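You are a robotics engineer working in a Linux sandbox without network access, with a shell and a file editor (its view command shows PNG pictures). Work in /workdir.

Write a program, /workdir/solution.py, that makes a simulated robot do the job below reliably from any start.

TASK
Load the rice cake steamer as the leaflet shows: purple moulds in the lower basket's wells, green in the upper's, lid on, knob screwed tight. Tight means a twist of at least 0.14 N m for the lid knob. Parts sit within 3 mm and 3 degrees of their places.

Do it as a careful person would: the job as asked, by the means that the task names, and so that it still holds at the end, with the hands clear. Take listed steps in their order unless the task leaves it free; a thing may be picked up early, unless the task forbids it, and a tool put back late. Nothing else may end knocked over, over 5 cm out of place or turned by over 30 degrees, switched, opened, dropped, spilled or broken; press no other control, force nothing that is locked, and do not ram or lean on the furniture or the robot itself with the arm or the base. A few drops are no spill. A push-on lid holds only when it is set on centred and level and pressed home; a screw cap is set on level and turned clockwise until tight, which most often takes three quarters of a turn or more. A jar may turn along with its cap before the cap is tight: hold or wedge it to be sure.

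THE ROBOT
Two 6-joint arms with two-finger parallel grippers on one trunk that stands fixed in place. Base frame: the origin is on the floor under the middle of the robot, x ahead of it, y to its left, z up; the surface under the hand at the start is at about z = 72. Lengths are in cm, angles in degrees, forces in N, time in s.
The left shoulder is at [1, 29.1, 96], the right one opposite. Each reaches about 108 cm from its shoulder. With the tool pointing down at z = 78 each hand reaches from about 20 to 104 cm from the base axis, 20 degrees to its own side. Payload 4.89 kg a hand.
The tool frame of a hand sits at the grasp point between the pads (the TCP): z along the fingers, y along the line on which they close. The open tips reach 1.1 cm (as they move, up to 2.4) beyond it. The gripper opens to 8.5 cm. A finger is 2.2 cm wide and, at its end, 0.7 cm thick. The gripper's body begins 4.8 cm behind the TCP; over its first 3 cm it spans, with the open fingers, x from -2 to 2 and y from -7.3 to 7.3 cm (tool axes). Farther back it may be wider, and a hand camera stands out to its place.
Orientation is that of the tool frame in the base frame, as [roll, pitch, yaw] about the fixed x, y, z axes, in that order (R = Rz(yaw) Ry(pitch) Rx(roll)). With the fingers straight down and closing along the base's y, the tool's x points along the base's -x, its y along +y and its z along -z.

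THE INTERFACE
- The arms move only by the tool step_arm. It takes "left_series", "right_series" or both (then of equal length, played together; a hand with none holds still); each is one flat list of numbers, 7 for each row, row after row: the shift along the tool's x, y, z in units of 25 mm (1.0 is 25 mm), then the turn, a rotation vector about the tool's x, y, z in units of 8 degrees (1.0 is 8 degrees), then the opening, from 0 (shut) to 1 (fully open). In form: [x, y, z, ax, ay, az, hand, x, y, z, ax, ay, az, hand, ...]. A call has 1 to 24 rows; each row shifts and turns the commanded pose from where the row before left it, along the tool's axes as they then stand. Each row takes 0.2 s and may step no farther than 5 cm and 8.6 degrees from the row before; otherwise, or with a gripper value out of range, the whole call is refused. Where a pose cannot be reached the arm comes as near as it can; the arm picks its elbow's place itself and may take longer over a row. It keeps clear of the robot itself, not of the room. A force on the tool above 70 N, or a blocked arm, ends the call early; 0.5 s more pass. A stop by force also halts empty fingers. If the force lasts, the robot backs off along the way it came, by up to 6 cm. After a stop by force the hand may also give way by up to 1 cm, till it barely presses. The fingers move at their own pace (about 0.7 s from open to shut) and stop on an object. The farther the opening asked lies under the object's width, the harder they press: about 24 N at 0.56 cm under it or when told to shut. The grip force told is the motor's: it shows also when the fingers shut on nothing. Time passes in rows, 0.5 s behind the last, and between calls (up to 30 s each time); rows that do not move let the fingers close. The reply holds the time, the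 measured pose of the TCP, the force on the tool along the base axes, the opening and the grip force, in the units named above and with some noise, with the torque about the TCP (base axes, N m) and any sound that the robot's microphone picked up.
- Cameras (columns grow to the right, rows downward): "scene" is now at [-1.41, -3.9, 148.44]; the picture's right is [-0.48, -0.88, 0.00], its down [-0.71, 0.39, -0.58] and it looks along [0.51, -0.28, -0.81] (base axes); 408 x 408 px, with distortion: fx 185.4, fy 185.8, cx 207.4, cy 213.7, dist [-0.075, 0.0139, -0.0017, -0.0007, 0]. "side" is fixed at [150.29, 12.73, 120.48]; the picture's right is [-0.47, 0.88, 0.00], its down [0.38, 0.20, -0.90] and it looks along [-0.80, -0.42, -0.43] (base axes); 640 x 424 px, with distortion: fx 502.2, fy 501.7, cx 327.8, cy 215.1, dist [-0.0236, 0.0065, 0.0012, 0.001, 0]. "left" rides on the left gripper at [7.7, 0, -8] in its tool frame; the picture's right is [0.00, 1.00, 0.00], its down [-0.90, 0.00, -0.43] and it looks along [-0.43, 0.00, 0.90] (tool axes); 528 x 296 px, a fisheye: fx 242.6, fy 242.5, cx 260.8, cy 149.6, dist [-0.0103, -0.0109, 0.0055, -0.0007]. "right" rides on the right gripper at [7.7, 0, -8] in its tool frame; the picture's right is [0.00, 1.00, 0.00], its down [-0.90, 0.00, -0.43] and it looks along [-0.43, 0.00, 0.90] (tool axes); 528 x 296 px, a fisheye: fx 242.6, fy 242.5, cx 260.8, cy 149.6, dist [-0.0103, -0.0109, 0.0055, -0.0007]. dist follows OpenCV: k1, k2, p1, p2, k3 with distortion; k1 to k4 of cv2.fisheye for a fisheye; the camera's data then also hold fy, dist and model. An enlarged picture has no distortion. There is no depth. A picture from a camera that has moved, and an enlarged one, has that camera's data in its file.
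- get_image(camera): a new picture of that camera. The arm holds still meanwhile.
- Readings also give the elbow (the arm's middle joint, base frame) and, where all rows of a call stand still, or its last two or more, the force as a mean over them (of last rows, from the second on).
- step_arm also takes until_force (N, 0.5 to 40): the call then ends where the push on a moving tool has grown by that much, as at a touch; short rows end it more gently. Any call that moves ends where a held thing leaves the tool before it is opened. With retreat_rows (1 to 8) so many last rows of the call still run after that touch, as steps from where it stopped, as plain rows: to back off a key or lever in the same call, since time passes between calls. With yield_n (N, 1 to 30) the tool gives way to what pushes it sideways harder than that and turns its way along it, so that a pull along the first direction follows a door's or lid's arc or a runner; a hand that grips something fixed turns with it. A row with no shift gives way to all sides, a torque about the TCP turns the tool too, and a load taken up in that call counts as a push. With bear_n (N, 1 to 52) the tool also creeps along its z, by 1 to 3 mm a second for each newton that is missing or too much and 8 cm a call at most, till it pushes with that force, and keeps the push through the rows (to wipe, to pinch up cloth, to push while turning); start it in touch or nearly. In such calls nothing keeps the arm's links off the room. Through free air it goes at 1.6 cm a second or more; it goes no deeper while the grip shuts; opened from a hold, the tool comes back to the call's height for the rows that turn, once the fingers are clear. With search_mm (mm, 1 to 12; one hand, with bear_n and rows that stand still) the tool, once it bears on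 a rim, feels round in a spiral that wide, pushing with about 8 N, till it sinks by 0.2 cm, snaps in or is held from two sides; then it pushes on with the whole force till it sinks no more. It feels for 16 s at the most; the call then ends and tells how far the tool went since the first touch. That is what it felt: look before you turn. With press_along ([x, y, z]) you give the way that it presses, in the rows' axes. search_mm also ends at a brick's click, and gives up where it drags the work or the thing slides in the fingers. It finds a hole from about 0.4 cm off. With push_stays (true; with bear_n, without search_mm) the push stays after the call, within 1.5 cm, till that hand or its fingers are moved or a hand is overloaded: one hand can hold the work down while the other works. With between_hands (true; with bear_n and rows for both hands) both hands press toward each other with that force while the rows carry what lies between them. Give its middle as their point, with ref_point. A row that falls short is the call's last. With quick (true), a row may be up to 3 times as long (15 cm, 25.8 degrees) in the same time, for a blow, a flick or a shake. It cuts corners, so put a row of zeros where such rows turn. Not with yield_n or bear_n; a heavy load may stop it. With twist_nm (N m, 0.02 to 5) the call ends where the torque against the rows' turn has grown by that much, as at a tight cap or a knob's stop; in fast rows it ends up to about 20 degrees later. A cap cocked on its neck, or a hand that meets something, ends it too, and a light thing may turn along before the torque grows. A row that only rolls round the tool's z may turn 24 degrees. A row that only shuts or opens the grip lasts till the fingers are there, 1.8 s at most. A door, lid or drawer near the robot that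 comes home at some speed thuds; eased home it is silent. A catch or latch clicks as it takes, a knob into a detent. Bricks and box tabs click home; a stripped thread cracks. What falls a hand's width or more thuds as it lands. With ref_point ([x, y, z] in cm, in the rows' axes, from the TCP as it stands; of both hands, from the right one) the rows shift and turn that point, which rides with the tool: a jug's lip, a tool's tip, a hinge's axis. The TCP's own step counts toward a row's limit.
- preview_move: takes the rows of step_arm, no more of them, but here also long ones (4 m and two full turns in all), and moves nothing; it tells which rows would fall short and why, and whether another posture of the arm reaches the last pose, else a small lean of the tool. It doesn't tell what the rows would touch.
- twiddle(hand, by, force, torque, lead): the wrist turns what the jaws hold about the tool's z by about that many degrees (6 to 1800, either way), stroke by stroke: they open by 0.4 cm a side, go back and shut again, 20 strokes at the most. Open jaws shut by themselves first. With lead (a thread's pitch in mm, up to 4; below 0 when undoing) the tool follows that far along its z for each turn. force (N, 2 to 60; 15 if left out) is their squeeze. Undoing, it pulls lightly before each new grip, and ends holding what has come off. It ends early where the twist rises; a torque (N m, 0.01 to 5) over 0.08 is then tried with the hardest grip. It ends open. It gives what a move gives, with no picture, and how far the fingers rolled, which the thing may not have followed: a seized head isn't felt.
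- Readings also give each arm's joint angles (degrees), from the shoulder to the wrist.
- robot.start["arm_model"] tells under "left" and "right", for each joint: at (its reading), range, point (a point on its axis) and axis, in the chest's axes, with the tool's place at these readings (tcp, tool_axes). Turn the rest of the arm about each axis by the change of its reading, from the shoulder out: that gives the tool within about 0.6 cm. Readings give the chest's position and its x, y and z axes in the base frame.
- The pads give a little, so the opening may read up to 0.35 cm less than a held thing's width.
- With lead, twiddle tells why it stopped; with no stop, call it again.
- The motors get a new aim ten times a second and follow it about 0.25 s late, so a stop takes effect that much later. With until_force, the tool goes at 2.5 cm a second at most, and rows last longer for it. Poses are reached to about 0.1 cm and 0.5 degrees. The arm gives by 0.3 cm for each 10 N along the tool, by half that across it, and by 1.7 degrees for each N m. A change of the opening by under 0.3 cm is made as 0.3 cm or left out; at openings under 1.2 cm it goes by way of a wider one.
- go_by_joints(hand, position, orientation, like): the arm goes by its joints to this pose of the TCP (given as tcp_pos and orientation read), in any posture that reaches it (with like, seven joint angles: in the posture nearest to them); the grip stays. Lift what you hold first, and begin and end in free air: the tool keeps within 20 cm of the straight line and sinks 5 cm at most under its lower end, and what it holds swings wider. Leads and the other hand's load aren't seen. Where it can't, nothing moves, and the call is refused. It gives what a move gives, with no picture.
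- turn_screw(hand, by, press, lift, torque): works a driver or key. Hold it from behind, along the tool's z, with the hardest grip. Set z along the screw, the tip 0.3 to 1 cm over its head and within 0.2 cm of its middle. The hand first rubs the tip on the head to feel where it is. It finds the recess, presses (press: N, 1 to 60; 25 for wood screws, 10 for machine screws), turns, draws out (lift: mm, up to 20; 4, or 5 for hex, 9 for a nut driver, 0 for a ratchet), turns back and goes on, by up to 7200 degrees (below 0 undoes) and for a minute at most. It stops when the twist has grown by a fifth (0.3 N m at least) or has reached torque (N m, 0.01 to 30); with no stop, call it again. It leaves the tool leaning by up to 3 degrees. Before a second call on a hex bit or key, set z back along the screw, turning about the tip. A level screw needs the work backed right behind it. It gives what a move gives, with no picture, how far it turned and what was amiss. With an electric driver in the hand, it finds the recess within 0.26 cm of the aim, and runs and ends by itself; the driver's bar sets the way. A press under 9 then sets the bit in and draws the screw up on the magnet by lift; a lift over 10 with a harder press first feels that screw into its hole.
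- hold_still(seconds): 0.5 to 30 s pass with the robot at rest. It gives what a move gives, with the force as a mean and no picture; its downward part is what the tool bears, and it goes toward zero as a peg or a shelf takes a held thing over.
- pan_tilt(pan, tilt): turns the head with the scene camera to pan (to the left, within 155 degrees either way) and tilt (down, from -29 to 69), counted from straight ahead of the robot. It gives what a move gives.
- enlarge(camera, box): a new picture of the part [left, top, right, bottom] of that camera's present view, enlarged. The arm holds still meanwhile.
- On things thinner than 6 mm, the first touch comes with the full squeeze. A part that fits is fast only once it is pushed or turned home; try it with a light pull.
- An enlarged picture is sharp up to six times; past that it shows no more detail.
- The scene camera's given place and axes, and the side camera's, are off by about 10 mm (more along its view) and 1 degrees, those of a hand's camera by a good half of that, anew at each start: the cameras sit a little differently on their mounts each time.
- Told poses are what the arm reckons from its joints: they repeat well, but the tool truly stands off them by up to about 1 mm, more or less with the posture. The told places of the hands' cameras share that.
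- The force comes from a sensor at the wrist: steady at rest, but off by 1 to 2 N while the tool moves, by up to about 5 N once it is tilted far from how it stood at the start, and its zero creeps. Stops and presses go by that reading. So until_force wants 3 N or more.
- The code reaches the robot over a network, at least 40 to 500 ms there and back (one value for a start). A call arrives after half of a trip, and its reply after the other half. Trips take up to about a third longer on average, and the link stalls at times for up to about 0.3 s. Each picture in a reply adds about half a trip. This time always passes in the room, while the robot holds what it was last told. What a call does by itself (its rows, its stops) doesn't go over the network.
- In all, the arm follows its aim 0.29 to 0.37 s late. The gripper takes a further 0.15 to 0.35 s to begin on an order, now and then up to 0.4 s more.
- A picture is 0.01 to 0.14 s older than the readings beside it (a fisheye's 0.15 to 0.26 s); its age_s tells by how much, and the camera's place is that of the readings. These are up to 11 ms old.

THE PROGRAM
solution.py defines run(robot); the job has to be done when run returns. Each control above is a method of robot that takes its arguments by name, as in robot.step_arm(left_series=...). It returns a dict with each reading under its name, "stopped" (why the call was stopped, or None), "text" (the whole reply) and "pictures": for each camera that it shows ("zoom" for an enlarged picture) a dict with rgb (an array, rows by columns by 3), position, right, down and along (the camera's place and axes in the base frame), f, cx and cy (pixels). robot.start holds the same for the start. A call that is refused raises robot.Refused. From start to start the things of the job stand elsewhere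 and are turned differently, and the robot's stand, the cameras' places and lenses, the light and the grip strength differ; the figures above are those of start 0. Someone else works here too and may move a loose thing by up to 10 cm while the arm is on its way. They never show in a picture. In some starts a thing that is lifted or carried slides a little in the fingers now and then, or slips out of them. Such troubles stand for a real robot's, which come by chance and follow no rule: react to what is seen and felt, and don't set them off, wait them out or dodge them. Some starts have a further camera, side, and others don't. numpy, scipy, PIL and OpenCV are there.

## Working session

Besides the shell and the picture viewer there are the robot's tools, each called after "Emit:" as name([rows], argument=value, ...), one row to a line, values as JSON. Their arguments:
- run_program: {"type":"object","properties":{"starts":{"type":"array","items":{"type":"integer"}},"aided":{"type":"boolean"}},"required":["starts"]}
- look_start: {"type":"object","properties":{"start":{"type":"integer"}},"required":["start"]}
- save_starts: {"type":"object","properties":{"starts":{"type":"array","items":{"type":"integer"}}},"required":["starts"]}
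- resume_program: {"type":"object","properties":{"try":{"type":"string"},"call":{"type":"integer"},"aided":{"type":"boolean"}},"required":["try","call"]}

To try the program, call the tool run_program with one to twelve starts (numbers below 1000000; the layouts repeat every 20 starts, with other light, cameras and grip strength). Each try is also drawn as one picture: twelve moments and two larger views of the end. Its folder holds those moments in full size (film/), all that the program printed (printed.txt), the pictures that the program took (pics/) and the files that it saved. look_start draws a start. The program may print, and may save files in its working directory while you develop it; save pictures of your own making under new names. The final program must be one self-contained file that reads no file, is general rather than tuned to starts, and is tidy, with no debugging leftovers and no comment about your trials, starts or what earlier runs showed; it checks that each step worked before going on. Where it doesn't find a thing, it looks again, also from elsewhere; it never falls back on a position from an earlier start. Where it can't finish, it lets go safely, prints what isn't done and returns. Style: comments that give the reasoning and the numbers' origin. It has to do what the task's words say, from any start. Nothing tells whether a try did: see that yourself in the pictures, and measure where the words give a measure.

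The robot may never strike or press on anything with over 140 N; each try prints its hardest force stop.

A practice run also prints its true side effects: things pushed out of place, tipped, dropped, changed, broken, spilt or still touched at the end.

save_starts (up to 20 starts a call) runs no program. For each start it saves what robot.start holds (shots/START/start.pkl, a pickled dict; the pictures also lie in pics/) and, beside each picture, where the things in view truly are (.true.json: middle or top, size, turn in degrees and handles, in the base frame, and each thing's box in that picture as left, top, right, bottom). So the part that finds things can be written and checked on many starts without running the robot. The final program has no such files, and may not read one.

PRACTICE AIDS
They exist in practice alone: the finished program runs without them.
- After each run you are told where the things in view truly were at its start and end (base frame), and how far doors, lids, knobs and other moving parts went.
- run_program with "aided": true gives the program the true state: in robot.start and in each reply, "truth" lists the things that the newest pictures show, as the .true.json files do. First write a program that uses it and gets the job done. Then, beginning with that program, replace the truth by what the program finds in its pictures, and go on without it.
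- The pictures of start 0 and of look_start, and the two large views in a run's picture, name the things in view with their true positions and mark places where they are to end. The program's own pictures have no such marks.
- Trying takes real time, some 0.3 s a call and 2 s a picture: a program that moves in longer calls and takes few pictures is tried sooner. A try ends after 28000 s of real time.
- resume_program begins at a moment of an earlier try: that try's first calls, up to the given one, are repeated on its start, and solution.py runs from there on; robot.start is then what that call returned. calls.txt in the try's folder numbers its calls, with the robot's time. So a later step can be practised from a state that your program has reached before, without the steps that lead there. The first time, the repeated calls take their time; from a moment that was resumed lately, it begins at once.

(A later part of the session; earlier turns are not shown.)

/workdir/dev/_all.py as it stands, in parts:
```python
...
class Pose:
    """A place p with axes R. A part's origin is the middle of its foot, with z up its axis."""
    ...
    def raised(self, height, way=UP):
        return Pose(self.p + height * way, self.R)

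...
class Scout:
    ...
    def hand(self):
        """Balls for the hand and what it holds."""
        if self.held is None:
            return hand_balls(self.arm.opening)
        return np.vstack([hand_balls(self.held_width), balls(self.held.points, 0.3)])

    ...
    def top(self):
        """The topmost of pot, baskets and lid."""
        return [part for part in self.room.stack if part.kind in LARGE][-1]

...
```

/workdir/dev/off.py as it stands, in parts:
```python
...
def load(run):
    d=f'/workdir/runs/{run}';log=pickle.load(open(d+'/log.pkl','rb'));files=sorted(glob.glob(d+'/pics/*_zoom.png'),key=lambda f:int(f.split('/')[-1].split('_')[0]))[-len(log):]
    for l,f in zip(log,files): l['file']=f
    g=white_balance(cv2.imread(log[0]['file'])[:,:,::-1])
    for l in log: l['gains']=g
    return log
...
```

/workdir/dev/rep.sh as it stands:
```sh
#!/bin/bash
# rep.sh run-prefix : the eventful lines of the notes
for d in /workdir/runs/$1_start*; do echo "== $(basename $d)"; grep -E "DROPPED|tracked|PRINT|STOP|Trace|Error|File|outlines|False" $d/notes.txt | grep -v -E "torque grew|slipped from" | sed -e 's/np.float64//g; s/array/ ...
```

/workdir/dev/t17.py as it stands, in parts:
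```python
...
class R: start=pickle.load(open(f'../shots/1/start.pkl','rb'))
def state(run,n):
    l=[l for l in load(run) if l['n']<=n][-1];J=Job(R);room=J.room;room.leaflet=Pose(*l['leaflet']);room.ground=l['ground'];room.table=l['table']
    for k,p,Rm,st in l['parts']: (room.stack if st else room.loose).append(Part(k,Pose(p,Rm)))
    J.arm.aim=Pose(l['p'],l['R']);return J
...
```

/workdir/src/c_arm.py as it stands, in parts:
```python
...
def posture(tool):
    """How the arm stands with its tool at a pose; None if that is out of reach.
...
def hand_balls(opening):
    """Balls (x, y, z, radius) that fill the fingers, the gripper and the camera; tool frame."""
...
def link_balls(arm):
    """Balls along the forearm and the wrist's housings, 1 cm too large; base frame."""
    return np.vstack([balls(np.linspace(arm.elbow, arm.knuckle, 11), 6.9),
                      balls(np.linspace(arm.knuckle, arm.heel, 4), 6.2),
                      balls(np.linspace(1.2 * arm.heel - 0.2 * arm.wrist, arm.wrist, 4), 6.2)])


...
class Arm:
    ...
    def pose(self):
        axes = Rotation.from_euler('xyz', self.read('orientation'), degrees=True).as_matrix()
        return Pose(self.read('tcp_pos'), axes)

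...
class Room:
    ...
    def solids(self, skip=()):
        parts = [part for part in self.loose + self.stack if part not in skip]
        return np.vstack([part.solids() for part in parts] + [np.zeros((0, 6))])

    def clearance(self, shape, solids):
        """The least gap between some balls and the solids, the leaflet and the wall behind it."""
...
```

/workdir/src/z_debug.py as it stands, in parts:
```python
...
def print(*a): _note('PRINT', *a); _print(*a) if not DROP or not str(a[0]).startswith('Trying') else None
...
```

Emit:
run_program(starts=[130,131,132,133,134,135,136,137], aided=true)

```text
start 130: the program ran to its end; ended at 126 s after 69 calls; force stops 0; side effects: none; picture: runs/029_start130/film.png
truly, at the start (base frame, cm): steamer pot middle [72.0, -32.7, 74.7], turned -180.0 degrees; steamer basket middle [99.5, -35.1, 74.4], turned 154.0 degrees; purple cake mould middle [86.6, -19.2, 73.4], turned 89.0 degrees; purple cake mould middle [93.1, -12.6, 73.4], turned 155.0 degrees; purple cake mould middle [80.9, -13.0, 73.4], turned 165.0 degrees; purple cake mould middle [50.5, -15.4, 73.4], turned 40.0 degrees; purple cake mould middle [67.7, -17.4, 73.4], turned 165.0 degrees; steamer basket middle [48.3, -33.4, 74.4], turned -147.0 degrees; green cake mould middle [29.5, -24.9, 73.4], turned 88.0 degrees; green cake mould middle [42.0, -13.0, 73.4], turned 107.0 degrees; green cake mould middle [61.2, -15.6, 73.4], turned -155.0 degrees; green cake mould middle [32.4, -13.1, 73.4], turned 147.0 degrees; green cake mould middle [63.8, -9.4, 73.4], turned -3.0 degrees; steamer lid middle [107.2, -19.7, 73.9], turned -180.0 degrees; lid knob middle [30.8, -45.2, 73.4], turned -169.0 degrees; steamer leaflet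 middle [72.0, -53.8, 85.3], turned -180.0 degrees
truly, at the end (base frame, cm): steamer pot middle [72.0, -32.7, 74.7], turned -180.0 degrees; steamer basket middle [90.0, -34.1, 76.6], turned 165.0 degrees; purple cake mould middle [86.6, -19.2, 73.4], turned 89.0 degrees; purple cake mould middle [93.1, -12.6, 73.4], turned 155.0 degrees; purple cake mould middle [80.9, -13.0, 73.4], turned 165.0 degrees; purple cake mould middle [50.5, -15.4, 73.4], turned 40.0 degrees; purple cake mould middle [67.7, -17.4, 73.4], turned 165.0 degrees; steamer basket middle [48.3, -33.4, 74.4], turned -147.0 degrees; green cake mould middle [29.5, -24.9, 73.4], turned 88.0 degrees; green cake mould middle [42.0, -13.0, 73.4], turned 107.0 degrees; green cake mould middle [61.2, -15.6, 73.4], turned -155.0 degrees; green cake mould middle [32.4, -13.1, 73.4], turned 147.0 degrees; green cake mould middle [63.8, -9.4, 73.4], turned -3.0 degrees; steamer lid middle [107.2, -19.7, 73.9], turned -180.0 degrees; lid knob middle [30.8, -45.2, 73.4], turned -169.0 degrees; steamer leaflet middle [72.0, -53.8, 85.3], turned -180.0 degrees
Stopped: there is no place to set the basket down. Not done: the lower basket, the purple moulds, the upper basket, the green moulds, the lid, the knob.

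start 131: the program ran to its end; ended at 174 s after 64 calls; force stops 0; side effects: none; picture: runs/029_start131/film.png
truly, at the start (base frame, cm): steamer pot middle [72.0, -32.7, 74.7], turned -180.0 degrees; steamer basket middle [95.9, -35.7, 74.4], turned 140.0 degrees; purple cake mould middle [66.2, -16.4, 73.4], turned 175.0 degrees; purple cake mould middle [72.2, -19.4, 73.4], turned -166.0 degrees; purple cake mould middle [72.1, -13.4, 73.4], turned 180.0 degrees; purple cake mould middle [79.0, -11.0, 73.4], turned 7.0 degrees; purple cake mould middle [85.5, -16.9, 73.4], turned -163.0 degrees; steamer basket middle [46.7, -35.4, 74.4], turned -151.0 degrees; green cake mould middle [56.5, -8.7, 73.4], turned 129.0 degrees; green cake mould middle [50.4, -18.7, 73.4], turned -94.0 degrees; green cake mould middle [28.8, -26.6, 73.4], turned -82.0 degrees; green cake mould middle [30.0, -15.3, 73.4], turned 127.0 degrees; green cake mould middle [43.9, -15.9, 73.4], turned -180.0 degrees; steamer lid middle [105.7, -19.2, 73.9], turned 170.0 degrees; lid knob middle [36.9, -12.4, 73.4], turned -153.0 degrees; steamer leaflet middle [72.0, -53.8, 85.3], turned -180.0 degrees
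truly, at the end (base frame, cm): steamer pot middle [72.0, -32.8, 74.7], turned 180.0 degrees; steamer basket middle [73.8, -33.4, 79.7], turned 176.0 degrees; purple cake mould middle [66.2, -16.4, 73.4], turned 175.0 degrees; purple cake mould middle [72.2, -19.4, 73.4], turned -166.0 degrees; purple cake mould middle [72.1, -13.4, 73.4], turned 180.0 degrees; purple cake mould middle [79.0, -11.0, 73.4], turned 7.0 degrees; purple cake mould middle [85.5, -16.9, 73.4], turned -163.0 degrees; steamer basket middle [46.7, -35.4, 74.4], turned -151.0 degrees; green cake mould middle [56.5, -8.7, 73.4], turned 129.0 degrees; green cake mould middle [50.4, -18.7, 73.4], turned -94.0 degrees; green cake mould middle [28.8, -26.6, 73.4], turned -82.0 degrees; green cake mould middle [30.0, -15.3, 73.4], turned 127.0 degrees; green cake mould middle [43.9, -15.9, 73.4], turned -180.0 degrees; steamer lid middle [105.7, -19.2, 73.9], turned 170.0 degrees; lid knob middle [36.9, -12.4, 73.4], turned -153.0 degrees; steamer leaflet middle [72.0, -53.8, 85.3], turned -180.0 degrees
Stopped: there is no place to set the basket down. Not done: the lower basket, the purple moulds, the upper basket, the green moulds, the lid, the knob.

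start 132: the program ran to its end; ended at 139 s after 69 calls; force stops 0; side effects: none; picture: runs/029_start132/film.png
truly, at the start (base frame, cm): steamer pot middle [72.0, -32.7, 74.7], turned -180.0 degrees; steamer basket middle [95.2, -35.9, 74.4], turned 142.0 degrees; purple cake mould middle [84.5, -19.1, 73.4], turned 6.0 degrees; purple cake mould middle [91.9, -19.0, 73.4], turned -82.0 degrees; purple cake mould middle [64.8, -12.3, 73.4], turned -39.0 degrees; purple cake mould middle [74.4, -17.5, 73.4], turned -39.0 degrees; purple cake mould middle [89.0, -12.3, 73.4], turned -54.0 degrees; steamer basket middle [48.5, -35.9, 74.4], turned -142.0 degrees; green cake mould middle [41.0, -11.8, 73.4], turned 66.0 degrees; green cake mould middle [30.7, -16.5, 73.4], turned -32.0 degrees; green cake mould middle [51.6, -16.8, 73.4], turned -75.0 degrees; green cake mould middle [37.9, -18.5, 73.4], turned 178.0 degrees; green cake mould middle [51.4, -10.7, 73.4], turned -79.0 degrees; steamer lid middle [105.8, -19.3, 73.9], turned 173.0 degrees; lid knob middle [29.4, -28.4, 73.4], turned 52.0 degrees; steamer leaflet middle [70.5, -54.3, 85.3], turned -180.0 degrees
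truly, at the end (base frame, cm): steamer pot middle [72.0, -32.7, 74.7], turned -180.0 degrees; steamer basket middle [89.6, -35.3, 76.6], turned 155.0 degrees; purple cake mould middle [84.5, -19.1, 73.4], turned 6.0 degrees; purple cake mould middle [91.9, -19.0, 73.4], turned -82.0 degrees; purple cake mould middle [64.8, -12.3, 73.4], turned -39.0 degrees; purple cake mould middle [74.4, -17.5, 73.4], turned -39.0 degrees; purple cake mould middle [89.0, -12.3, 73.4], turned -54.0 degrees; steamer basket middle [48.5, -35.9, 74.4], turned -142.0 degrees; green cake mould middle [41.0, -11.8, 73.4], turned 66.0 degrees; green cake mould middle [30.7, -16.5, 73.4], turned -32.0 degrees; green cake mould middle [51.6, -16.8, 73.4], turned -75.0 degrees; green cake mould middle [37.9, -18.5, 73.4], turned 178.0 degrees; green cake mould middle [51.4, -10.7, 73.4], turned -79.0 degrees; steamer lid middle [105.8, -19.3, 73.9], turned 173.0 degrees; lid knob middle [29.4, -28.4, 73.4], turned 52.0 degrees; steamer leaflet middle [70.5, -54.3, 85.3], turned -180.0 degrees
Stopped: there is no place to set the basket down. Not done: the lower basket, the purple moulds, the upper basket, the green moulds, the lid, the knob.

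start 133: the program ran to its end; ended at 941 s after 508 calls; force stops 0; side effects: none; picture: runs/029_start133/film.png
truly, at the start (base frame, cm): steamer pot middle [72.0, -32.7, 74.7], turned -180.0 degrees; steamer basket middle [95.2, -35.9, 74.4], turned 142.0 degrees; purple cake mould middle [73.5, -12.2, 73.4], turned -89.0 degrees; purple cake mould middle [84.3, -15.7, 73.4], turned 89.0 degrees; purple cake mould middle [53.7, -18.5, 73.4], turned -67.0 degrees; purple cake mould middle [70.7, -19.2, 73.4], turned -100.0 degrees; purple cake mould middle [36.1, -18.7, 73.4], turned 23.0 degrees; steamer basket middle [48.5, -35.9, 74.4], turned -142.0 degrees; green cake mould middle [44.3, -18.4, 73.4], turned 136.0 degrees; green cake mould middle [64.0, -17.6, 73.4], turned 177.0 degrees; green cake mould middle [57.3, -10.7, 73.4], turned -98.0 degrees; green cake mould middle [27.7, -20.7, 73.4], turned 86.0 degrees; green cake mould middle [46.9, -11.5, 73.4], turned -76.0 degrees; steamer lid middle [106.2, -19.3, 73.9], turned 174.0 degrees; lid knob middle [31.6, -40.0, 73.4], turned 102.0 degrees; steamer leaflet middle [72.0, -53.9, 85.3], turned -180.0 degrees
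truly, at the end (base frame, cm): steamer pot middle [72.2, -32.9, 74.7], turned 180.0 degrees; steamer basket middle [72.3, -33.0, 79.1], turned 179.0 degrees; purple cake mould middle [76.7, -34.5, 78.5], turned -10.0 degrees; purple cake mould middle [72.2, -37.7, 78.5], turned 98.0 degrees; purple cake mould middle [69.6, -29.3, 78.5], turned -8.0 degrees; purple cake mould middle [75.0, -29.3, 78.5], turned -151.0 degrees; purple cake mould middle [68.0, -34.3, 78.5], turned 73.0 degrees; steamer basket middle [72.4, -33.1, 83.2], turned 178.0 degrees; green cake mould middle [69.9, -29.4, 82.6], turned -165.0 degrees; green cake mould middle [72.2, -37.8, 82.6], turned -138.0 degrees; green cake mould middle [76.6, -34.8, 82.6], turned 144.0 degrees; green cake mould middle [68.0, -34.5, 82.6], turned -45.0 degrees; green cake mould middle [75.2, -29.6, 82.6], turned 177.0 degrees; steamer lid middle [72.5, -33.2, 86.8], turned -179.0 degrees; lid knob middle [72.5, -33.2, 89.1], turned 91.0 degrees; steamer leaflet middle [72.0, -53.9, 85.3], turned -180.0 degrees
The knob is tight at 0.24 N m.
The steamer is loaded and closed.

start 134: the program ran to its end; ended at 1505 s after 902 calls; force stops 0; side effects: rs knob on the floor; picture: runs/029_start134/film.png
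truly, at the start (base frame, cm): steamer pot middle [69.8, -34.0, 74.7], turned 180.0 degrees; steamer basket middle [95.2, -35.9, 74.4], turned 142.0 degrees; purple cake mould middle [64.6, -19.4, 73.4], turned 34.0 degrees; purple cake mould middle [77.5, -18.3, 73.4], turned 75.0 degrees; purple cake mould middle [44.7, -20.0, 73.4], turned 69.0 degrees; purple cake mould middle [55.2, -35.3, 73.4], turned 133.0 degrees; purple cake mould middle [90.3, -18.0, 73.4], turned 173.0 degrees; steamer basket middle [33.3, -40.7, 74.4], turned -70.0 degrees; green cake mould middle [51.4, -20.6, 73.4], turned -34.0 degrees; green cake mould middle [63.0, -12.8, 73.4], turned 161.0 degrees; green cake mould middle [36.2, -22.5, 73.4], turned -75.0 degrees; green cake mould middle [29.4, -21.4, 73.4], turned 102.0 degrees; green cake mould middle [36.8, -13.9, 73.4], turned -119.0 degrees; steamer lid middle [107.0, -19.1, 73.9], turned -179.0 degrees; lid knob middle [29.1, -15.6, 73.4], turned -95.0 degrees; steamer leaflet middle [72.0, -53.8, 85.3], turned -180.0 degrees
truly, at the end (base frame, cm): steamer pot middle [69.8, -34.0, 74.7], turned 180.0 degrees; steamer basket middle [69.8, -34.0, 79.1], turned 180.0 degrees; purple cake mould middle [72.6, -30.2, 78.5], turned 114.0 degrees; purple cake mould middle [74.3, -35.4, 78.5], turned -41.0 degrees; purple cake mould middle [65.5, -35.3, 78.5], turned 120.0 degrees; purple cake mould middle [67.2, -30.3, 78.5], turned 73.0 degrees; purple cake mould middle [69.9, -38.5, 78.5], turned -147.0 degrees; steamer basket middle [69.8, -33.9, 83.2], turned 180.0 degrees; green cake mould middle [74.3, -35.3, 82.6], turned -154.0 degrees; green cake mould middle [69.9, -38.5, 82.6], turned 131.0 degrees; green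 cake mould middle [67.1, -30.1, 82.6], turned 15.0 degrees; green cake mould middle [65.5, -35.2, 82.6], turned -8.0 degrees; green cake mould middle [72.5, -30.1, 82.6], turned -60.0 degrees; steamer lid middle [69.8, -33.9, 86.8], turned 168.0 degrees; lid knob middle [68.8, -10.9, 1.4], turned -95.0 degrees; steamer leaflet middle [72.0, -53.8, 85.3], turned -180.0 degrees
Stopped: no knob was found. Not done: the knob.

start 135: the program ran to its end; ended at 146 s after 68 calls; force stops 0; side effects: none; picture: runs/029_start135/film.png
truly, at the start (base frame, cm): steamer pot middle [72.0, -27.7, 74.7], turned -180.0 degrees; steamer basket middle [95.2, -30.9, 74.4], turned 142.0 degrees; purple cake mould middle [81.9, -7.3, 73.4], turned -15.0 degrees; purple cake mould middle [91.8, -11.8, 73.4], turned -141.0 degrees; purple cake mould middle [77.6, -15.2, 73.4], turned 70.0 degrees; purple cake mould middle [51.7, -13.2, 73.4], turned -92.0 degrees; purple cake mould middle [66.8, -13.2, 73.4], turned 12.0 degrees; steamer basket middle [48.5, -30.9, 74.4], turned -142.0 degrees; green cake mould middle [58.6, -7.4, 73.4], turned -129.0 degrees; green cake mould middle [44.1, -6.7, 73.4], turned 174.0 degrees; green cake mould middle [34.9, -13.7, 73.4], turned -164.0 degrees; green cake mould middle [30.2, -24.7, 73.4], turned -70.0 degrees; green cake mould middle [74.1, -7.6, 73.4], turned 139.0 degrees; steamer lid middle [107.6, -15.2, 73.9], turned 176.0 degrees; lid knob middle [31.4, -36.5, 73.4], turned 157.0 degrees; steamer leaflet middle [72.8, -49.4, 85.3], turned -180.0 degrees
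truly, at the end (base frame, cm): steamer pot middle [71.9, -27.7, 74.7], turned -180.0 degrees; steamer basket middle [89.5, -29.5, 76.6], turned 177.0 degrees; purple cake mould middle [81.9, -7.3, 73.4], turned -15.0 degrees; purple cake mould middle [91.8, -11.8, 73.4], turned -141.0 degrees; purple cake mould middle [77.6, -15.2, 73.4], turned 70.0 degrees; purple cake mould middle [51.7, -13.2, 73.4], turned -92.0 degrees; purple cake mould middle [66.8, -13.2, 73.4], turned 12.0 degrees; steamer basket middle [48.5, -30.9, 74.4], turned -142.0 degrees; green cake mould middle [58.6, -7.4, 73.4], turned -129.0 degrees; green cake mould middle [44.1, -6.7, 73.4], turned 174.0 degrees; green cake mould middle [34.9, -13.7, 73.4], turned -164.0 degrees; green cake mould middle [30.2, -24.7, 73.4], turned -70.0 degrees; green cake mould middle [74.1, -7.6, 73.4], turned 139.0 degrees; steamer lid middle [107.6, -15.2, 73.9], turned 176.0 degrees; lid knob middle [31.4, -36.5, 73.4], turned 157.0 degrees; steamer leaflet middle [72.8, -49.4, 85.3], turned -180.0 degrees
Stopped: there is no place to set the basket down. Not done: the lower basket, the purple moulds, the upper basket, the green moulds, the lid, the knob.

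start 136: the program ran to its end; ended at 842 s after 466 calls; force stops 0; side effects: none; picture: runs/029_start136/film.png
truly, at the start (base frame, cm): steamer pot middle [70.6, -32.5, 74.7], turned -177.0 degrees; steamer basket middle [97.2, -35.5, 74.4], turned 148.0 degrees; purple cake mould middle [66.5, -13.7, 73.4], turned 121.0 degrees; purple cake mould middle [93.6, -13.0, 73.4], turned 106.0 degrees; purple cake mould middle [59.4, -13.3, 73.4], turned 78.0 degrees; purple cake mould middle [80.8, -14.0, 73.4], turned 12.0 degrees; purple cake mould middle [41.5, -11.8, 73.4], turned -120.0 degrees; steamer basket middle [47.3, -32.8, 74.4], turned -5.0 degrees; green cake mould middle [32.7, -14.6, 73.4], turned -49.0 degrees; green cake mould middle [52.8, -17.7, 73.4], turned -33.0 degrees; green cake mould middle [30.1, -32.1, 73.4], turned 11.0 degrees; green cake mould middle [29.2, -22.6, 73.4], turned -155.0 degrees; green cake mould middle [50.2, -9.8, 73.4], turned 160.0 degrees; steamer lid middle [107.2, -19.7, 73.9], turned 180.0 degrees; lid knob middle [40.0, -48.5, 73.4], turned 83.0 degrees; steamer leaflet middle [72.0, -53.9, 85.3], turned -180.0 degrees
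truly, at the end (base frame, cm): steamer pot middle [70.6, -32.5, 74.7], turned -178.0 degrees; steamer basket middle [70.7, -32.6, 79.1], turned -177.0 degrees; purple cake mould middle [73.3, -28.7, 78.5], turned -179.0 degrees; purple cake mould middle [70.9, -37.1, 78.5], turned 136.0 degrees; purple cake mould middle [67.8, -28.9, 78.5], turned 138.0 degrees; purple cake mould middle [75.2, -33.9, 78.5], turned -88.0 degrees; purple cake mould middle [66.4, -34.3, 78.5], turned 111.0 degrees; steamer basket middle [70.8, -32.7, 83.2], turned -177.0 degrees; green cake mould middle [73.3, -28.9, 82.6], turned -169.0 degrees; green cake mould middle [75.3, -33.9, 82.6], turned -123.0 degrees; green cake mould middle [66.5, -34.3, 82.6], turned 62.0 degrees; green cake mould middle [67.9, -29.0, 82.6], turned -96.0 degrees; green cake mould middle [71.0, -37.2, 82.6], turned 177.0 degrees; steamer lid middle [70.7, -32.7, 86.8], turned -173.0 degrees; lid knob middle [70.7, -32.7, 89.1], turned 102.0 degrees; steamer leaflet middle [72.0, -53.9, 85.3], turned -180.0 degrees
The knob is tight at 0.26 N m.
The steamer is loaded and closed.

start 137: the program ran to its end; ended at 874 s after 451 calls; force stops 0; side effects: none; picture: runs/029_start137/film.png
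truly, at the start (base frame, cm): steamer pot middle [72.0, -32.7, 74.7], turned -180.0 degrees; steamer basket middle [96.8, -34.6, 74.4], turned 146.0 degrees; purple cake mould middle [81.6, -13.7, 73.4], turned -50.0 degrees; purple cake mould middle [92.2, -17.3, 73.4], turned 44.0 degrees; purple cake mould middle [91.9, -9.9, 73.4], turned -55.0 degrees; purple cake mould middle [42.1, -15.2, 73.4], turned 26.0 degrees; purple cake mould middle [34.5, -12.4, 73.4], turned -96.0 degrees; steamer basket middle [48.5, -35.9, 74.4], turned -142.0 degrees; green cake mould middle [29.2, -39.8, 73.4], turned -149.0 degrees; green cake mould middle [64.2, -16.3, 73.4], turned 73.0 degrees; green cake mould middle [71.2, -12.5, 73.4], turned 126.0 degrees; green cake mould middle [30.4, -19.3, 73.4], turned -47.0 degrees; green cake mould middle [49.1, -13.1, 73.4], turned -94.0 degrees; steamer lid middle [107.2, -19.7, 73.9], turned -180.0 degrees; lid knob middle [30.7, -32.6, 73.4], turned 143.0 degrees; steamer leaflet middle [72.0, -53.8, 85.3], turned -180.0 degrees
truly, at the end (base frame, cm): steamer pot middle [72.0, -32.7, 74.7], turned 180.0 degrees; steamer basket middle [72.1, -32.7, 79.1], turned -180.0 degrees; purple cake mould middle [74.9, -28.9, 78.5], turned 20.0 degrees; purple cake mould middle [76.6, -34.1, 78.5], turned 104.0 degrees; purple cake mould middle [72.1, -37.4, 78.5], turned -115.0 degrees; purple cake mould middle [69.4, -28.8, 78.5], turned 85.0 degrees; purple cake mould middle [67.8, -34.1, 78.5], turned 134.0 degrees; steamer basket middle [72.2, -32.6, 83.2], turned 180.0 degrees; green cake mould middle [67.9, -34.0, 82.6], turned 151.0 degrees; green cake mould middle [76.7, -34.0, 82.6], turned 154.0 degrees; green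 cake mould middle [72.2, -37.3, 82.6], turned 166.0 degrees; green cake mould middle [69.6, -28.8, 82.6], turned 23.0 degrees; green cake mould middle [75.0, -28.8, 82.6], turned -35.0 degrees; steamer lid middle [72.2, -32.6, 86.8], turned 173.0 degrees; lid knob middle [72.2, -32.6, 89.1], turned -105.0 degrees; steamer leaflet middle [72.0, -53.8, 85.3], turned -180.0 degrees
The knob is tight at 0.24 N m.
The steamer is loaded and closed.
```

```bash
cd /workdir; dev/rep.sh 029 170 | head -120; grep -v "^$" runs/029_start131/notes.txt | cut -c1-200 | head -40
```

```text
== 029_start130
[33 t67] DROPPED basket 6 11 0 [ 82.15 -33.62 80.81]
[47 t85] tracked basket [ 82.15 -33.62 88.2 ] -> [(([ 87.45, -33.97, 77.28]), 'err [0.05 0.03 0.08] tilt 22.0/22 yaw 0.3')] 14
[54 t97] PRINT Trying again: there is no place to set the basket down.
[55 t99] PRINT Trying again: there is no place to set the basket down.
[56 t100] PRINT Trying again: there is no place to set the basket down.
[57 t101] PRINT Trying again: there is no place to set the basket down.
[58 t102] PRINT Trying again: there is no place to set the basket down.
[59 t103] PRINT Trying again: there is no place to set the basket down.
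[60 t104] PRINT Trying again: there is no place to set the basket down.
[61 t106] PRINT Trying again: there is no place to set the basket down.
[62 t106] PRINT Stopped: there is no place to set the basket down. Not done: the lower basket, the purple moulds, the upper basket, the green moulds, the lid, the knob.
== 029_start131
[33 t85] DROPPED basket 10 10 0 [ 72.1 -32.67 79.93]
[39 t95] tracked basket [ 72.08 -32.66 87.27] -> [(([ 74.13, -33.02, 79.92]), 'err [ 0.03 -0.02 0.12] tilt 13.5/13 yaw -0.4')] 14
[45 t109] PRINT Trying again: there is no place to set the basket down.
[46 t111] PRINT Trying again: there is no place to set the basket down.
[47 t112] PRINT Trying again: there is no place to set the basket down.
[48 t114] PRINT Trying again: there is no place to set the basket down.
[49 t116] PRINT Trying again: there is no place to set the basket down.
[50 t118] PRINT Trying again: there is no place to set the basket down.
[51 t120] PRINT Trying again: there is no place to set the basket down.
[52 t122] PRINT Trying again: there is no place to set the basket down.
[53 t124] PRINT Stopped: there is no place to set the basket down. Not done: the lower basket, the purple moulds, the upper basket, the green moulds, the lid, the knob.
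== 029_start132
[33 t73] DROPPED basket 5 10 0 [ 81.45 -34.37 80.71]
[47 t94] tracked basket [ 81.42 -34.41 88.08] -> [(([ 87.1 , -35.05, 77.28]), 'err [0. 0.05 0.08] tilt 22.5/22 yaw 0.5')] 14
[54 t108] PRINT Trying again: there is no place to set the basket down.
[55 t109] PRINT Trying again: there is no place to set the basket down.
[56 t111] PRINT Trying again: there is no place to set the basket down.
[57 t112] PRINT Trying again: there is no place to set the basket down.
[58 t113] PRINT Trying again: there is no place to set the basket down.
[59 t114] PRINT Trying again: there is no place to set the basket down.
[60 t116] PRINT Trying again: there is no place to set the basket down.
[61 t117] PRINT Trying again: there is no place to set the basket down.
[62 t118] PRINT Stopped: there is no place to set the basket down. Not done: the lower basket, the purple moulds, the upper basket, the green moulds, the lid, the knob.
== 029_start133
[33 t73] DROPPED basket 6 10 0 [ 79.22 -33.97 80.81]
[47 t94] tracked basket [ 79.25 -33.97 88.26] -> [(([ 86.98, -33.39, 77.36]), 'err [0.08 0.01 0.16] tilt 22.8/23 yaw -0.0')] 14
[70 t140] tracked basket [ 93.27 -33.73 74.59] -> [(([ 93.29, -33.59, 74.48]), 'err [0.09 0.11 0.08] tilt 0.0/0 yaw 0.1')] 14
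[291 t520] DROPPED lid 8 13 0 [ 82.57 -28.58 89.12]
[305 t542] tracked lid [ 82.6 -28.59 96.12] -> [(([ 88.04, -26.71, 78.05]), 'err [0.14 0.09 0.15] tilt 31.9/32')] 2
[328 t580] tracked lid [ 87.3 -20.28 74.2 ] -> [(([ 87.3 , -20.25, 74.03]), 'err [0.1 0.05 0.13] tilt 0.0/0')] 2
[365 t643] DROPPED knob 15 15 0 [ 71.83 -33.04 90.38]
[377 t661] tracked knob [ 71.8 -33.02 96.72] -> [(([ 68.32, -33.74, 88.92]), 'err [ 0.12 -0.04 0.02] tilt 7.5/6')] 1
[397 t698] knob outlines [((0.07), 0), ((0.1), 172), ((0.14), 93), ((0.16), 95), ((0.15), 105), ((0.18), 95)]
[397 t698] tracked knob [ 58.81 -24.82 73.44] -> [(([ 58.77, -24.81, 73.43]), 'err [ 0.07 -0.01 0.03] tilt 0.0/0')] 1
[408 t718] STOP ['heard: thud'] [60.88, -26.1, 88.64] 5.29
[409 t719] DROPPED knob 5 33 0 [ 60.9 -26.12 84.99]
[421 t739] knob outlines [((0.07), 7), ((0.09), 177), ((0.15), 94), ((0.16), 100), ((0.17), 103), ((0.18), 95)]
[421 t739] tracked knob [ 60.88 -26.13 91.3 ] -> [(([ 59.53, -25.86, 73.43]), 'err [0.03 0.04 0.03] tilt 0.0/0')] 1
[427 t749] PRINT Trying again: the fingers met something above the knob.
[437 t766] knob outlines [((0.06), 1), ((0.09), 174), ((0.13), 94), ((0.12), 114), ((0.15), 82), ((0.14), 123)]
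[437 t766] tracked knob [ 59.53 -25.91 73.43] -> [(([ 59.56, -25.88, 73.43]), 'err [0.06 0.02 0.03] tilt 0.0/0')] 1
[444 t780] PRINT Trying again: the fingers met something above the knob.
[454 t796] knob outlines [((0.07), 0), ((0.1), 177), ((0.14), 91), ((0.16), 90), ((0.14), 113), ((0.15), 114)]
[454 t796] tracked knob [ 59.62 -25.87 73.43] -> [(([ 59.56, -25.9 , 73.43]), 'err [0.06 0. 0.03] tilt 0.0/0')] 1
[505 t936] PRINT The knob is tight at 0.24 N m.
[505 t936] PRINT The steamer is loaded and closed.
== 029_start134
[45 t102] DROPPED basket 9 11 0 [ 72.18 -34.15 80.92]
[51 t110] tracked basket [ 72.17 -34.19 88.29] -> [(([ 76.98, -34.32, 80.11]), 'err [-0.02 -0.02 0.31] tilt 0.1/0 yaw -0.3')] 14
[255 t445] PRINT Trying again: the lid was not felt where it was seen.
[267 t463] tracked lid [106.87 -19.01 74.17] -> [(([ 98.13, -16.21, 74.17]), 'err [-0.07 0.09 0.27] tilt 0.0/0')] 2
[279 t483] DROPPED lid 3 8 0 [ 88.1 -17.13 76.66]
[293 t503] tracked lid [ 88.11 -17.11 83.67] -> [(([ 93.39, -16.5 , 74.17]), 'err [-0.01 0.1 0.27] tilt 0.0/0')] 2
[329 t561] STOP ['heard: thud'] [63.49, -30.86, 94.3] 5.25
[330 t562] DROPPED knob 15 19 0 [ 63.48 -30.84 90.61]
[347 t592] knob outlines [((0.06), 88), ((0.06), 88), ((0.13), 71), ((0.16), 74), ((0.16), 74), ((0.18), 161)]
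[347 t592] tracked knob [ 63.46 -30.83 96.97] -> [(([ 29.49, -25.33, 73.78]), 'err [-0.01 0.07 0.18] tilt 88.4/90')] 1
[367 t630] knob outlines [((0.05), 0), ((0.09), 163), ((0.17), 99), ((0.15), 90), ((0.15), 94), ((0.15), 90)]
[367 t630] tracked knob [ 44.22 -17.88 73.4 ] -> [(([ 44.46, -17.81, 73.57]), 'err [-0.04 0.09 0.17] tilt 0.0/0')] 1
[379 t654] STOP ['heard: thud'] [65.51, -31.21, 94.25] 5.25
[380 t655] STOP ['heard: thud, thud'] [65.5, -31.2, 94.25] 5.25
[380 t655] DROPPED knob 28 35 0 [ 65.49 -31.17 90.59]
[396 t677] outlines [((1.58), 109), ((1.58), 109), ((1.64), 81), ((1.72), 162), ((1.72), 107), ((1.73), 162)]
[396 t677] tracked knob [ 65.48 -31.16 96.99] -> [] 0
[404 t690] tracked knob [ 50.18 -64.02 74.92] -> [] 0
[418 t715] tracked knob [72.52 -7.15 74.92] -> [] 0
[442 t755] tracked knob [53.06 -4.38 74.92] -> [] 0
[447 t765] PRINT Trying again: the arm stopped (it fell short of its aim).
[463 t790] tracked knob [21.79 -5.38 74.92] -> [] 0
[469 t801] tracked knob [ 49.62 -63.33 74.92] -> [] 0
[477 t814] tracked knob [72.73 -7. 74.92] -> [] 0
[499 t848] tracked knob [57.67 0.72 74.92] -> [] 0
[507 t862] tracked knob [68.8 -5.23 74.92] -> [] 0
[517 t878] tracked knob [99.49 -5.76 74.92] -> [] 0
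[525 t892] tracked knob [ 21.29 -10.05 74.92] -> [] 0
[531 t898] PRINT Trying again: no knob was found.
[543 t917] tracked knob [72.87 -7.16 74.92] -> [] 0
[555 t936] tracked knob [52.96 -5.4 74.92] -> [] 0
[561 t946] tracked knob [57.68 0.82 74.92] -> [] 0
[579 t979] tracked knob [35.2 -6.82 74.92] -> [] 0
[598 t1010] tracked knob [21.85 -9.72 74.92] -> [] 0
[604 t1020] PRINT Trying again: no knob was found.
[626 t1056] tracked knob [72.97 -7.15 74.92] -> [] 0
[638 t1079] tracked knob [58.26 0.81 74.92] -> [] 0
[646 t1091] tracked knob [67.84 -5.95 74.92] -> [] 0
[665 t1121] tracked knob [21.64 -9.84 74.92] -> [] 0
[669 t1127] PRINT Trying again: there is no place to look from.
[691 t1163] tracked knob [72.69 -6.95 74.92] -> [] 0
[703 t1185] tracked knob [53.04 -3.91 74.92] -> [] 0
[709 t1196] tracked knob [58.07 0.91 74.92] -> [] 0
[730 t1231] tracked knob [21.57 -9.79 74.92] -> [] 0
[736 t1241] PRINT Trying again: no knob was found.
[744 t1253] PRINT Trying again: there is no place to look from.
[752 t1269] tracked knob [72.44 -7.22 74.92] -> [] 0
[772 t1302] tracked knob [72.76 -7.11 74.92] -> [] 0
[778 t1314] tracked knob [74.09 -4. 74.92] -> [] 0
[802 t1351] tracked knob [35.24 -6.77 74.92] -> [] 0
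[808 t1362] tracked knob [67.89 -6.12 74.92] -> [] 0
[827 t1393] tracked knob [21.55 -9.84 74.92] -> [] 0
[833 t1400] tracked knob [ 50.64 -64.25 74.92] -> [] 0
[839 t1409] PRINT Trying again: no knob was found.
[849 t1424] tracked knob [21.67 -5.49 74.92] -> [] 0
[857 t1437] tracked knob [72.8 -7.16 74.92] -> [] 0
[881 t1475] tracked knob [35.32 -6.81 74.92] -> [] 0
[893 t1495] tracked knob [21.87 -9.74 74.92] -> [] 0
[899 t1502] PRINT Stopped: no knob was found. Not done: the knob.
== 029_start135
[19 t47] survey [ 0.18 -0.6   0.21] [-0.12 -0.03  0.14] 72.06 bbgggggklppppp [ 72.69 -44.56  72.06]
[21 t58] refit pot err [ 0.08 -0.01  0.06] tilt 0.0/0 yaw -0.1
[23 t63] refit pot err [0.05 0.01 0.06] tilt 0.0/0 yaw 0.1
[25 t67] refit basket err [0.07 0.01 0.06] tilt 0.0/0 yaw 0.1
[30 t78] picked basket [ 95.97 -35.69  72.06] err [0.07 0.01 0.06] tilt 0.0/0 yaw 0.1 [-0.02 -8.3   4.23] 0.3 0.4
[33 t85] DROPPED basket 10 10 0 [ 72.1  -32.67  79.93]
[35 t89] PRINT Trying again: the basket slipped from the fingers.
[39 t95] tracked basket [ 72.08 -32.66  87.27] -> [(array([ 74.13, -33.02,  79.92]), 'err [ 0.03 -0.02  0.12] tilt 13.5/13 yaw -0.4')] 14
[45 t109] picked basket [ 74.68 -33.12  77.59] err [ 0.03 -0.02  0.12] tilt 13.5/13 yaw -0.4 [-0.03  8.3   4.31] 0.2 0.4
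[45 t109] PRINT Trying again: there is no place to set the basket down.
[46 t111] PRINT Trying again: there is no place to set the basket down.
[47 t112] PRINT Trying again: there is no place to set the basket down.
[48 t114] PRINT Trying again: there is no place to set the basket down.
[49 t116] PRINT Trying again: there is no place to set the basket down.
[50 t118] PRINT Trying again: there is no place to set the basket down.
[51 t120] PRINT Trying again: there is no place to set the basket down.
[52 t122] PRINT Trying again: there is no place to set the basket down.
[53 t124] PRINT Stopped: there is no place to set the basket down. Not done: the lower basket, the purple moulds, the upper basket, the green moulds, the lid, the knob.
```

```bash
cd /workdir; grep -E "survey|refit pot" runs/029_start13[3467]/notes.txt | cut -c1-160 | head -20; sed -n '422,429p;439,446p;455,462p' runs/029_start133/calls.txt | cut -c1-330; grep -E "^\[4[2-6][0-9] " runs/029_start133/notes.txt | cut -c1-220
```

```text
runs/029_start133/notes.txt:[19 t41] survey [-0.53 -0.21  0.92] [-0.47  0.37  0.2 ] 72.08 bbgggggklppppp [ 73.42 -44.41  72.08]
runs/029_start133/notes.txt:[21 t52] refit pot err [ 0.16 -0.    0.08] tilt 0.0/0 yaw 0.2
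runs/029_start133/notes.txt:[23 t56] refit pot err [0.06 0.03 0.08] tilt 0.0/0 yaw 0.5
runs/029_start133/notes.txt:[72 t143] refit pot err [0.05 0.06 0.08] tilt 0.0/0 yaw 0.5
runs/029_start133/notes.txt:[74 t148] refit pot err [0.09 0.07 0.08] tilt 0.0/0 yaw 0.5
runs/029_start134/notes.txt:[31 t70] survey [ 0.33 -0.77  0.28] [-0.08  0.29  0.22] 72.22 bbgggggklppppp [ 72.75 -44.32  72.22]
runs/029_start134/notes.txt:[33 t81] refit pot err [-0.01  0.11  0.22] tilt 0.0/0 yaw -0.4
runs/029_start134/notes.txt:[35 t85] refit pot err [-0.02  0.12  0.22] tilt 0.0/0 yaw -0.4
runs/029_start136/notes.txt:[19 t38] survey [-1.2  -0.52  1.48] [ 0.55 -0.45 -0.14] 72.04 bbgggggklppppp [ 72.71 -44.1   72.04]
runs/029_start136/notes.txt:[21 t48] refit pot err [-0.1  -0.09  0.04] tilt 0.0/0 yaw 0.1
runs/029_start136/notes.txt:[23 t53] refit pot err [-0.08 -0.06  0.04] tilt 0.0/0 yaw -0.1
runs/029_start136/notes.txt:[71 t130] refit pot err [-0.02 -0.09  0.04] tilt 0.0/0 yaw -0.4
runs/029_start136/notes.txt:[73 t134] refit pot err [-0.09 -0.05  0.04] tilt 0.0/0 yaw -0.0
runs/029_start137/notes.txt:[19 t41] survey [ 0.3   0.19 -0.32] [ 0.06 -0.16 -0.14] 72.07 bbgggggklppppp [ 73.42 -44.62  72.07]
runs/029_start137/notes.txt:[21 t51] refit pot err [0.09 0.04 0.07] tilt 0.0/0 yaw -0.4
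runs/029_start137/notes.txt:[23 t56] refit pot err [-0.    0.1   0.07] tilt 0.0/0 yaw -0.2
422 741.8 s step_arm
423 741.9 s enlarge
424 745.5 s step_arm
425 745.7 s enlarge
426 747.2 s step_arm
427 749.3 s step_arm
428 750.7 s step_arm
429 752.5 s step_arm
439 768.8 s enlarge
440 775.2 s step_arm
441 777.0 s step_arm
442 777.1 s enlarge
443 778.7 s step_arm
444 779.9 s step_arm
445 781.3 s step_arm
446 783.1 s step_arm
455 799.0 s step_arm
456 799.1 s enlarge
457 804.4 s step_arm
458 804.5 s enlarge
459 806.1 s step_arm
460 809.1 s step_arm
461 810.3 s step_arm
462 811.7 s step_arm
[421 t739]   knob outlines [(np.float64(0.07), 7), (np.float64(0.09), 177), (np.float64(0.15), 94), (np.float64(0.16), 100), (np.float64(0.17), 103), (np.float64(0.18), 95)]
[421 t739] tracked knob [ 60.88 -26.13  91.3 ] -> [(array([ 59.53, -25.86,  73.43]), 'err [0.03 0.04 0.03] tilt 0.0/0')] 1
[423 t742] refit lid err [0.02 0.06 0.13] tilt 0.0/0
[427 t749] PRINT Trying again: the fingers met something above the knob.
[437 t766]   knob outlines [(np.float64(0.06), 1), (np.float64(0.09), 174), (np.float64(0.13), 94), (np.float64(0.12), 114), (np.float64(0.15), 82), (np.float64(0.14), 123)]
[437 t766] tracked knob [ 59.53 -25.91  73.43] -> [(array([ 59.56, -25.88,  73.43]), 'err [0.06 0.02 0.03] tilt 0.0/0')] 1
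[439 t769] refit lid err [0.04 0.05 0.13] tilt 0.0/0
[444 t780] PRINT Trying again: the fingers met something above the knob.
[454 t796]   knob outlines [(np.float64(0.07), 0), (np.float64(0.1), 177), (np.float64(0.14), 91), (np.float64(0.16), 90), (np.float64(0.14), 113), (np.float64(0.15), 114)]
[454 t796] tracked knob [ 59.62 -25.87  73.43] -> [(array([ 59.56, -25.9 ,  73.43]), 'err [0.06 0.   0.03] tilt 0.0/0')] 1
[456 t799] refit lid err [0.08 0.01 0.13] tilt 0.0/0
[463 t813] picked knob [ 59.58 -25.85  72.08] err [0.08 0.05 0.03] tilt 0.0/0 [ 0.15 -0.    3.69] 6.0 3.28
[465 t819] held knob True [0.26 0.01 3.71] 6.0 err [ 0.03 -0.05  0.03] tilt 0.0/0
[468 t825] lowered -0.69 [-0.01 -0.03 -0.69] [ 0.4 -0.5 -0.1]
```

```bash
cd /workdir; cat dev/off.py dev/t17.py dev/pv.py
```

```text
import sys,glob,pickle,time
src=''.join(open(f).read() for f in sorted(glob.glob('/workdir/src/[a-y]_*.py')))
open('/workdir/dev/_all.py','w').write(src)
from _all import *
np.set_printoptions(precision=2,suppress=True,linewidth=170)
KIND={'steamer pot':'pot','steamer basket':'basket','steamer lid':'lid','lid knob':'knob','purple cake mould':'purple','green cake mould':'green','steamer leaflet':'leaflet'}
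def views(f,mount=Pose()):
    log=pickle.load(open(f,'rb'))
    return [View(l['pic'],Pose(l['p'],l['R']),l['w'],mount) for l in log],log
def truth(log):
    T={}
    for l in log:
        for t in l['truth'] or []:
            if t['name'] in KIND: T[(KIND[t['name']],tuple(t['centre']))]=(KIND[t['name']],np.r_[t['centre'][:2],t['foot_top_z'][0]],t['yaw'])
    return list(T.values())
def near(T,kind,p):
    c=[t for t in T if t[0]==kind]
    return min(c,key=lambda t:span(t[1]-p)) if c else None
def draw(v,rgb,kind=None,pose=None,holes=None,gain=1.3):
    im=cv2.convertScaleAbs(rgb,alpha=gain);e=cv2.morphologyEx(v.hidden,cv2.MORPH_GRADIENT,np.ones((2,2)))>0;im[e]=(0,120,255)
    if kind:
        for ed in EDGES[kind]:
            px,n=find_edge(v,ed,pose,.2)
            for q in px: cv2.circle(im,tuple(np.int32(q*16)),24,(255,255,0),-1,cv2.LINE_AA,4)
            P=v.pixels(pose(ed.radius*heading(np.arange(0,360,3.))+ed.height*UP));cv2.polylines(im,[np.int32(P*16)],True,(255,0,0),1,cv2.LINE_AA,4)
    if holes is not None:
        for q in holes: cv2.circle(im,tuple(np.int32(q*16)),40,(0,255,255),1,cv2.LINE_AA,4)
    return im
def sheet(ims,cols,name='../m.png',w=480):
    ims=[cv2.resize(i,(w,w),interpolation=cv2.INTER_AREA) for i in ims];ims+=[ims[0]*0]*(-len(ims)%cols)
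    cv2.imwrite(name,np.vstack([np.hstack(ims[i:i+cols]) for i in range(0,len(ims),cols)])[:,:,::-1])
def load(run):
    d=f'/workdir/runs/{run}';log=pickle.load(open(d+'/log.pkl','rb'));files=sorted(glob.glob(d+'/pics/*_zoom.png'),key=lambda f:int(f.split('/')[-1].split('_')[0]))[-len(log):]
    for l,f in zip(log,files): l['file']=f
    g=white_balance(cv2.imread(log[0]['file'])[:,:,::-1])
    for l in log: l['gains']=g
    return log
def view(l):
    l['pic']['rgb']=cv2.imread(l['file'])[:,:,::-1].copy();return View(l['pic'],Pose(l['p'],l['R']),l['w'],Pose(*l['mount']),l['gains'])
from off import *
import _all
_all._note=lambda *a:None
class R: start=pickle.load(open(f'../shots/1/start.pkl','rb'))
def state(run,n):
    l=[l for l in load(run) if l['n']<=n][-1];J=Job(R);room=J.room;room.leaflet=Pose(*l['leaflet']);room.ground=l['ground'];room.table=l['table']
    for k,p,Rm,st in l['parts']: (room.stack if st else room.loose).append(Part(k,Pose(p,Rm)))
    J.arm.aim=Pose(l['p'],l['R']);return J
def leaning_lid(J,az,tilt):
    c=J.top().pose.p;out=heading(az);R_=turn(tilt*heading(az+90));up=R_@(-out)
    rimz=J.top().pose.p[2]+4.8;foot=np.r_[c[:2],72]+out*(8.5+(rimz-72)/np.tan(np.radians(tilt)))
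    return Part('lid',Pose(foot+8.3*up,R_))
if __name__=='__main__':
    J=state('022_start8',475)
    for tilt in (58,66,74):
      res=[]
      for az in range(-30,211,20):
        lid=leaning_lid(J,az,tilt);J.room.loose.append(lid);g=J.choose_grip(lid);J.room.loose.pop()
        res.append((az,g and (round(180-(lid.pose*g).tilt),round(180-g.tilt))))
      print(tilt,res)
    lid=leaning_lid(J,12,73);hand=hand_balls(2.0);S=J.room.solids();print(lid.middle)
    for cost,g,*_ in grips(lid,72):
        t=lid.pose*g
        if 180-t.tilt<30: print(round(cost,1),t.p,t.R[:,2],posture(t) is not None,round(J.room.room_for(t,hand,S),2),round(J.room.room_for(t.raised(*approach(lid)),hand,S),2))
# pv.py run:n,n,n run:n ... -> m.png
from off import *
ims=[]
for a in sys.argv[1:]:
    run,ns=a.split(':');L=load(run)
    for n in map(int,ns.split(',')):
        l=min(L,key=lambda l:abs(l['n']-n));v=view(l);im=draw(v,l['pic']['rgb']);cv2.putText(im,f"{run[-3:]} {l['n']}",(5,40),0,1.3,(255,255,0),3);ims.append(im)
sheet(ims,4,w=340)
```

```bash
cd /workdir/dev; cat > t29.py <<'EOF'
from t17 import *
for run,ns in (('029_start133',(425,442,458)),('026_start122',(568,))):
  L=load(run)
  for n in ns:
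    l=min(L,key=lambda l:abs(l['n']-n));J=state(run,l['n']);t=Pose(l['p'],l['R'])
    k=[p for p in J.room.loose if p.kind=='knob'][0]
    tool=t.raised(-8)
    S=J.room.solids(skip=[k]);hand=hand_balls(4.6)
    print(run,l['n'],l['tag'],'tool',t.p,'z',t.R[:,2],'x',t.R[:,0],'knob',k.pose.p,'stack',J.top().pose.p)
    print('  truth',[(q['name'],q['centre']) for q in l['truth'] if 'knob' in q['name'] or 'lid' in q['name']])
    for dz in (5,3,2,1,0):
        T=tool.raised(dz);sh=np.column_stack([T(hand[:,:3]),hand[:,3]])
        g=[J.room.clearance(b[None],S) for b in sh];i=np.argmin(g)
        print('  ',dz,round(min(g),2),hand[i],round(J.room.clearance(link_balls(posture(T)),S),2))
EOF
python3 t29.py; python3 pv.py 029_start133:425,442,458 026_start122:568; grep -E "^\[5(6[5-9]|7[0-3]) " ../runs/026_start122/notes.txt | cut -c1-200
```

```text
029_start133 425 pick/close_in tool [ 59.62 -25.71  83.72] z [-0.02 -0.1  -0.99] x [-0.17 -0.98  0.1 ] knob [ 59.53 -25.86  72.08] stack [ 71.92 -32.94  84.98]
  truth [('steamer lid', [71.9, -33.0, 86.8]), ('lid knob', [59.5, -25.9, 73.4])]
   5 0.18 [ 0.7  -4.08 -4.3   1.7 ] 13.04
   3 0.25 [ 0.7  -4.08 -4.3   1.7 ] 11.28
   2 0.25 [ 0.7  -4.08 -4.3   1.7 ] 10.43
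   1 0.25 [ 0.7  -4.08 -4.3   1.7 ] 9.59
   0 0.3 [ 0.7  -4.08 -4.3   1.7 ] 8.72
029_start133 442 pick/close_in tool [ 59.59 -25.88  83.8 ] z [ 0. -0. -1.] x [ 0.17  0.99 -0.  ] knob [ 59.56 -25.88  72.08] stack [ 72.34 -33.15  84.98]
  truth [('steamer lid', [72.3, -33.2, 86.8]), ('lid knob', [59.5, -25.9, 73.4])]
   5 0.4 [-0.7   4.08 -4.3   1.7 ] 11.94
   3 0.41 [-0.7   4.08 -6.3   1.7 ] 11.03
   2 0.47 [-0.7   4.08 -4.3   1.7 ] 10.34
   1 0.47 [-0.7   4.08 -4.3   1.7 ] 9.49
   0 0.48 [-0.7   4.08 -6.3   1.7 ] 8.65
029_start133 458 pick/close_in tool [ 59.39 -25.82  83.73] z [ 0.09 -0.05 -0.99] x [-0.86  0.5  -0.1 ] knob [ 59.56 -25.9   72.08] stack [ 72.48 -33.19  84.98]
  truth [('steamer lid', [72.4, -33.2, 86.8]), ('lid knob', [59.5, -25.9, 73.4])]
   5 3.23 [-4.5  1.2 -9.7  2.1] 12.35
   3 1.77 [-4.5  1.2 -9.7  2.1] 11.44
   2 1.25 [-4.5  1.2 -9.7  2.1] 10.99
   1 0.98 [-4.5  1.2 -9.7  2.1] 10.53
   0 0.91 [-4.5 -1.2 -9.7  2.1] 9.87
026_start122 568 pick/close_in tool [ 59.37 -24.71  83.69] z [ 0.  0. -1.] x [-0.18 -0.98 -0.  ] knob [ 59.35 -24.75  72.05] stack [ 72.01 -32.63  84.95]
  truth [('steamer lid', [71.9, -32.6, 86.8]), ('lid knob', [59.3, -24.8, 73.4])]
   5 0.65 [ 0.7  -4.08 -4.3   1.7 ] 12.7
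   3 0.65 [ 0.7  -4.08 -6.3   1.7 ] 11.2
   2 0.79 [ 0.7  -4.08 -4.3   1.7 ] 10.33
   1 0.75 [ 0.7  -4.08 -4.3   1.7 ] 9.48
   0 0.75 [ 0.7  -4.08 -4.3   1.7 ] 8.64
[566 t1004] refit lid err [ 0.11 -0.03  0.1 ] tilt 0.0/0
[570 t1010] PRINT Trying again: the fingers met something above the knob.
```

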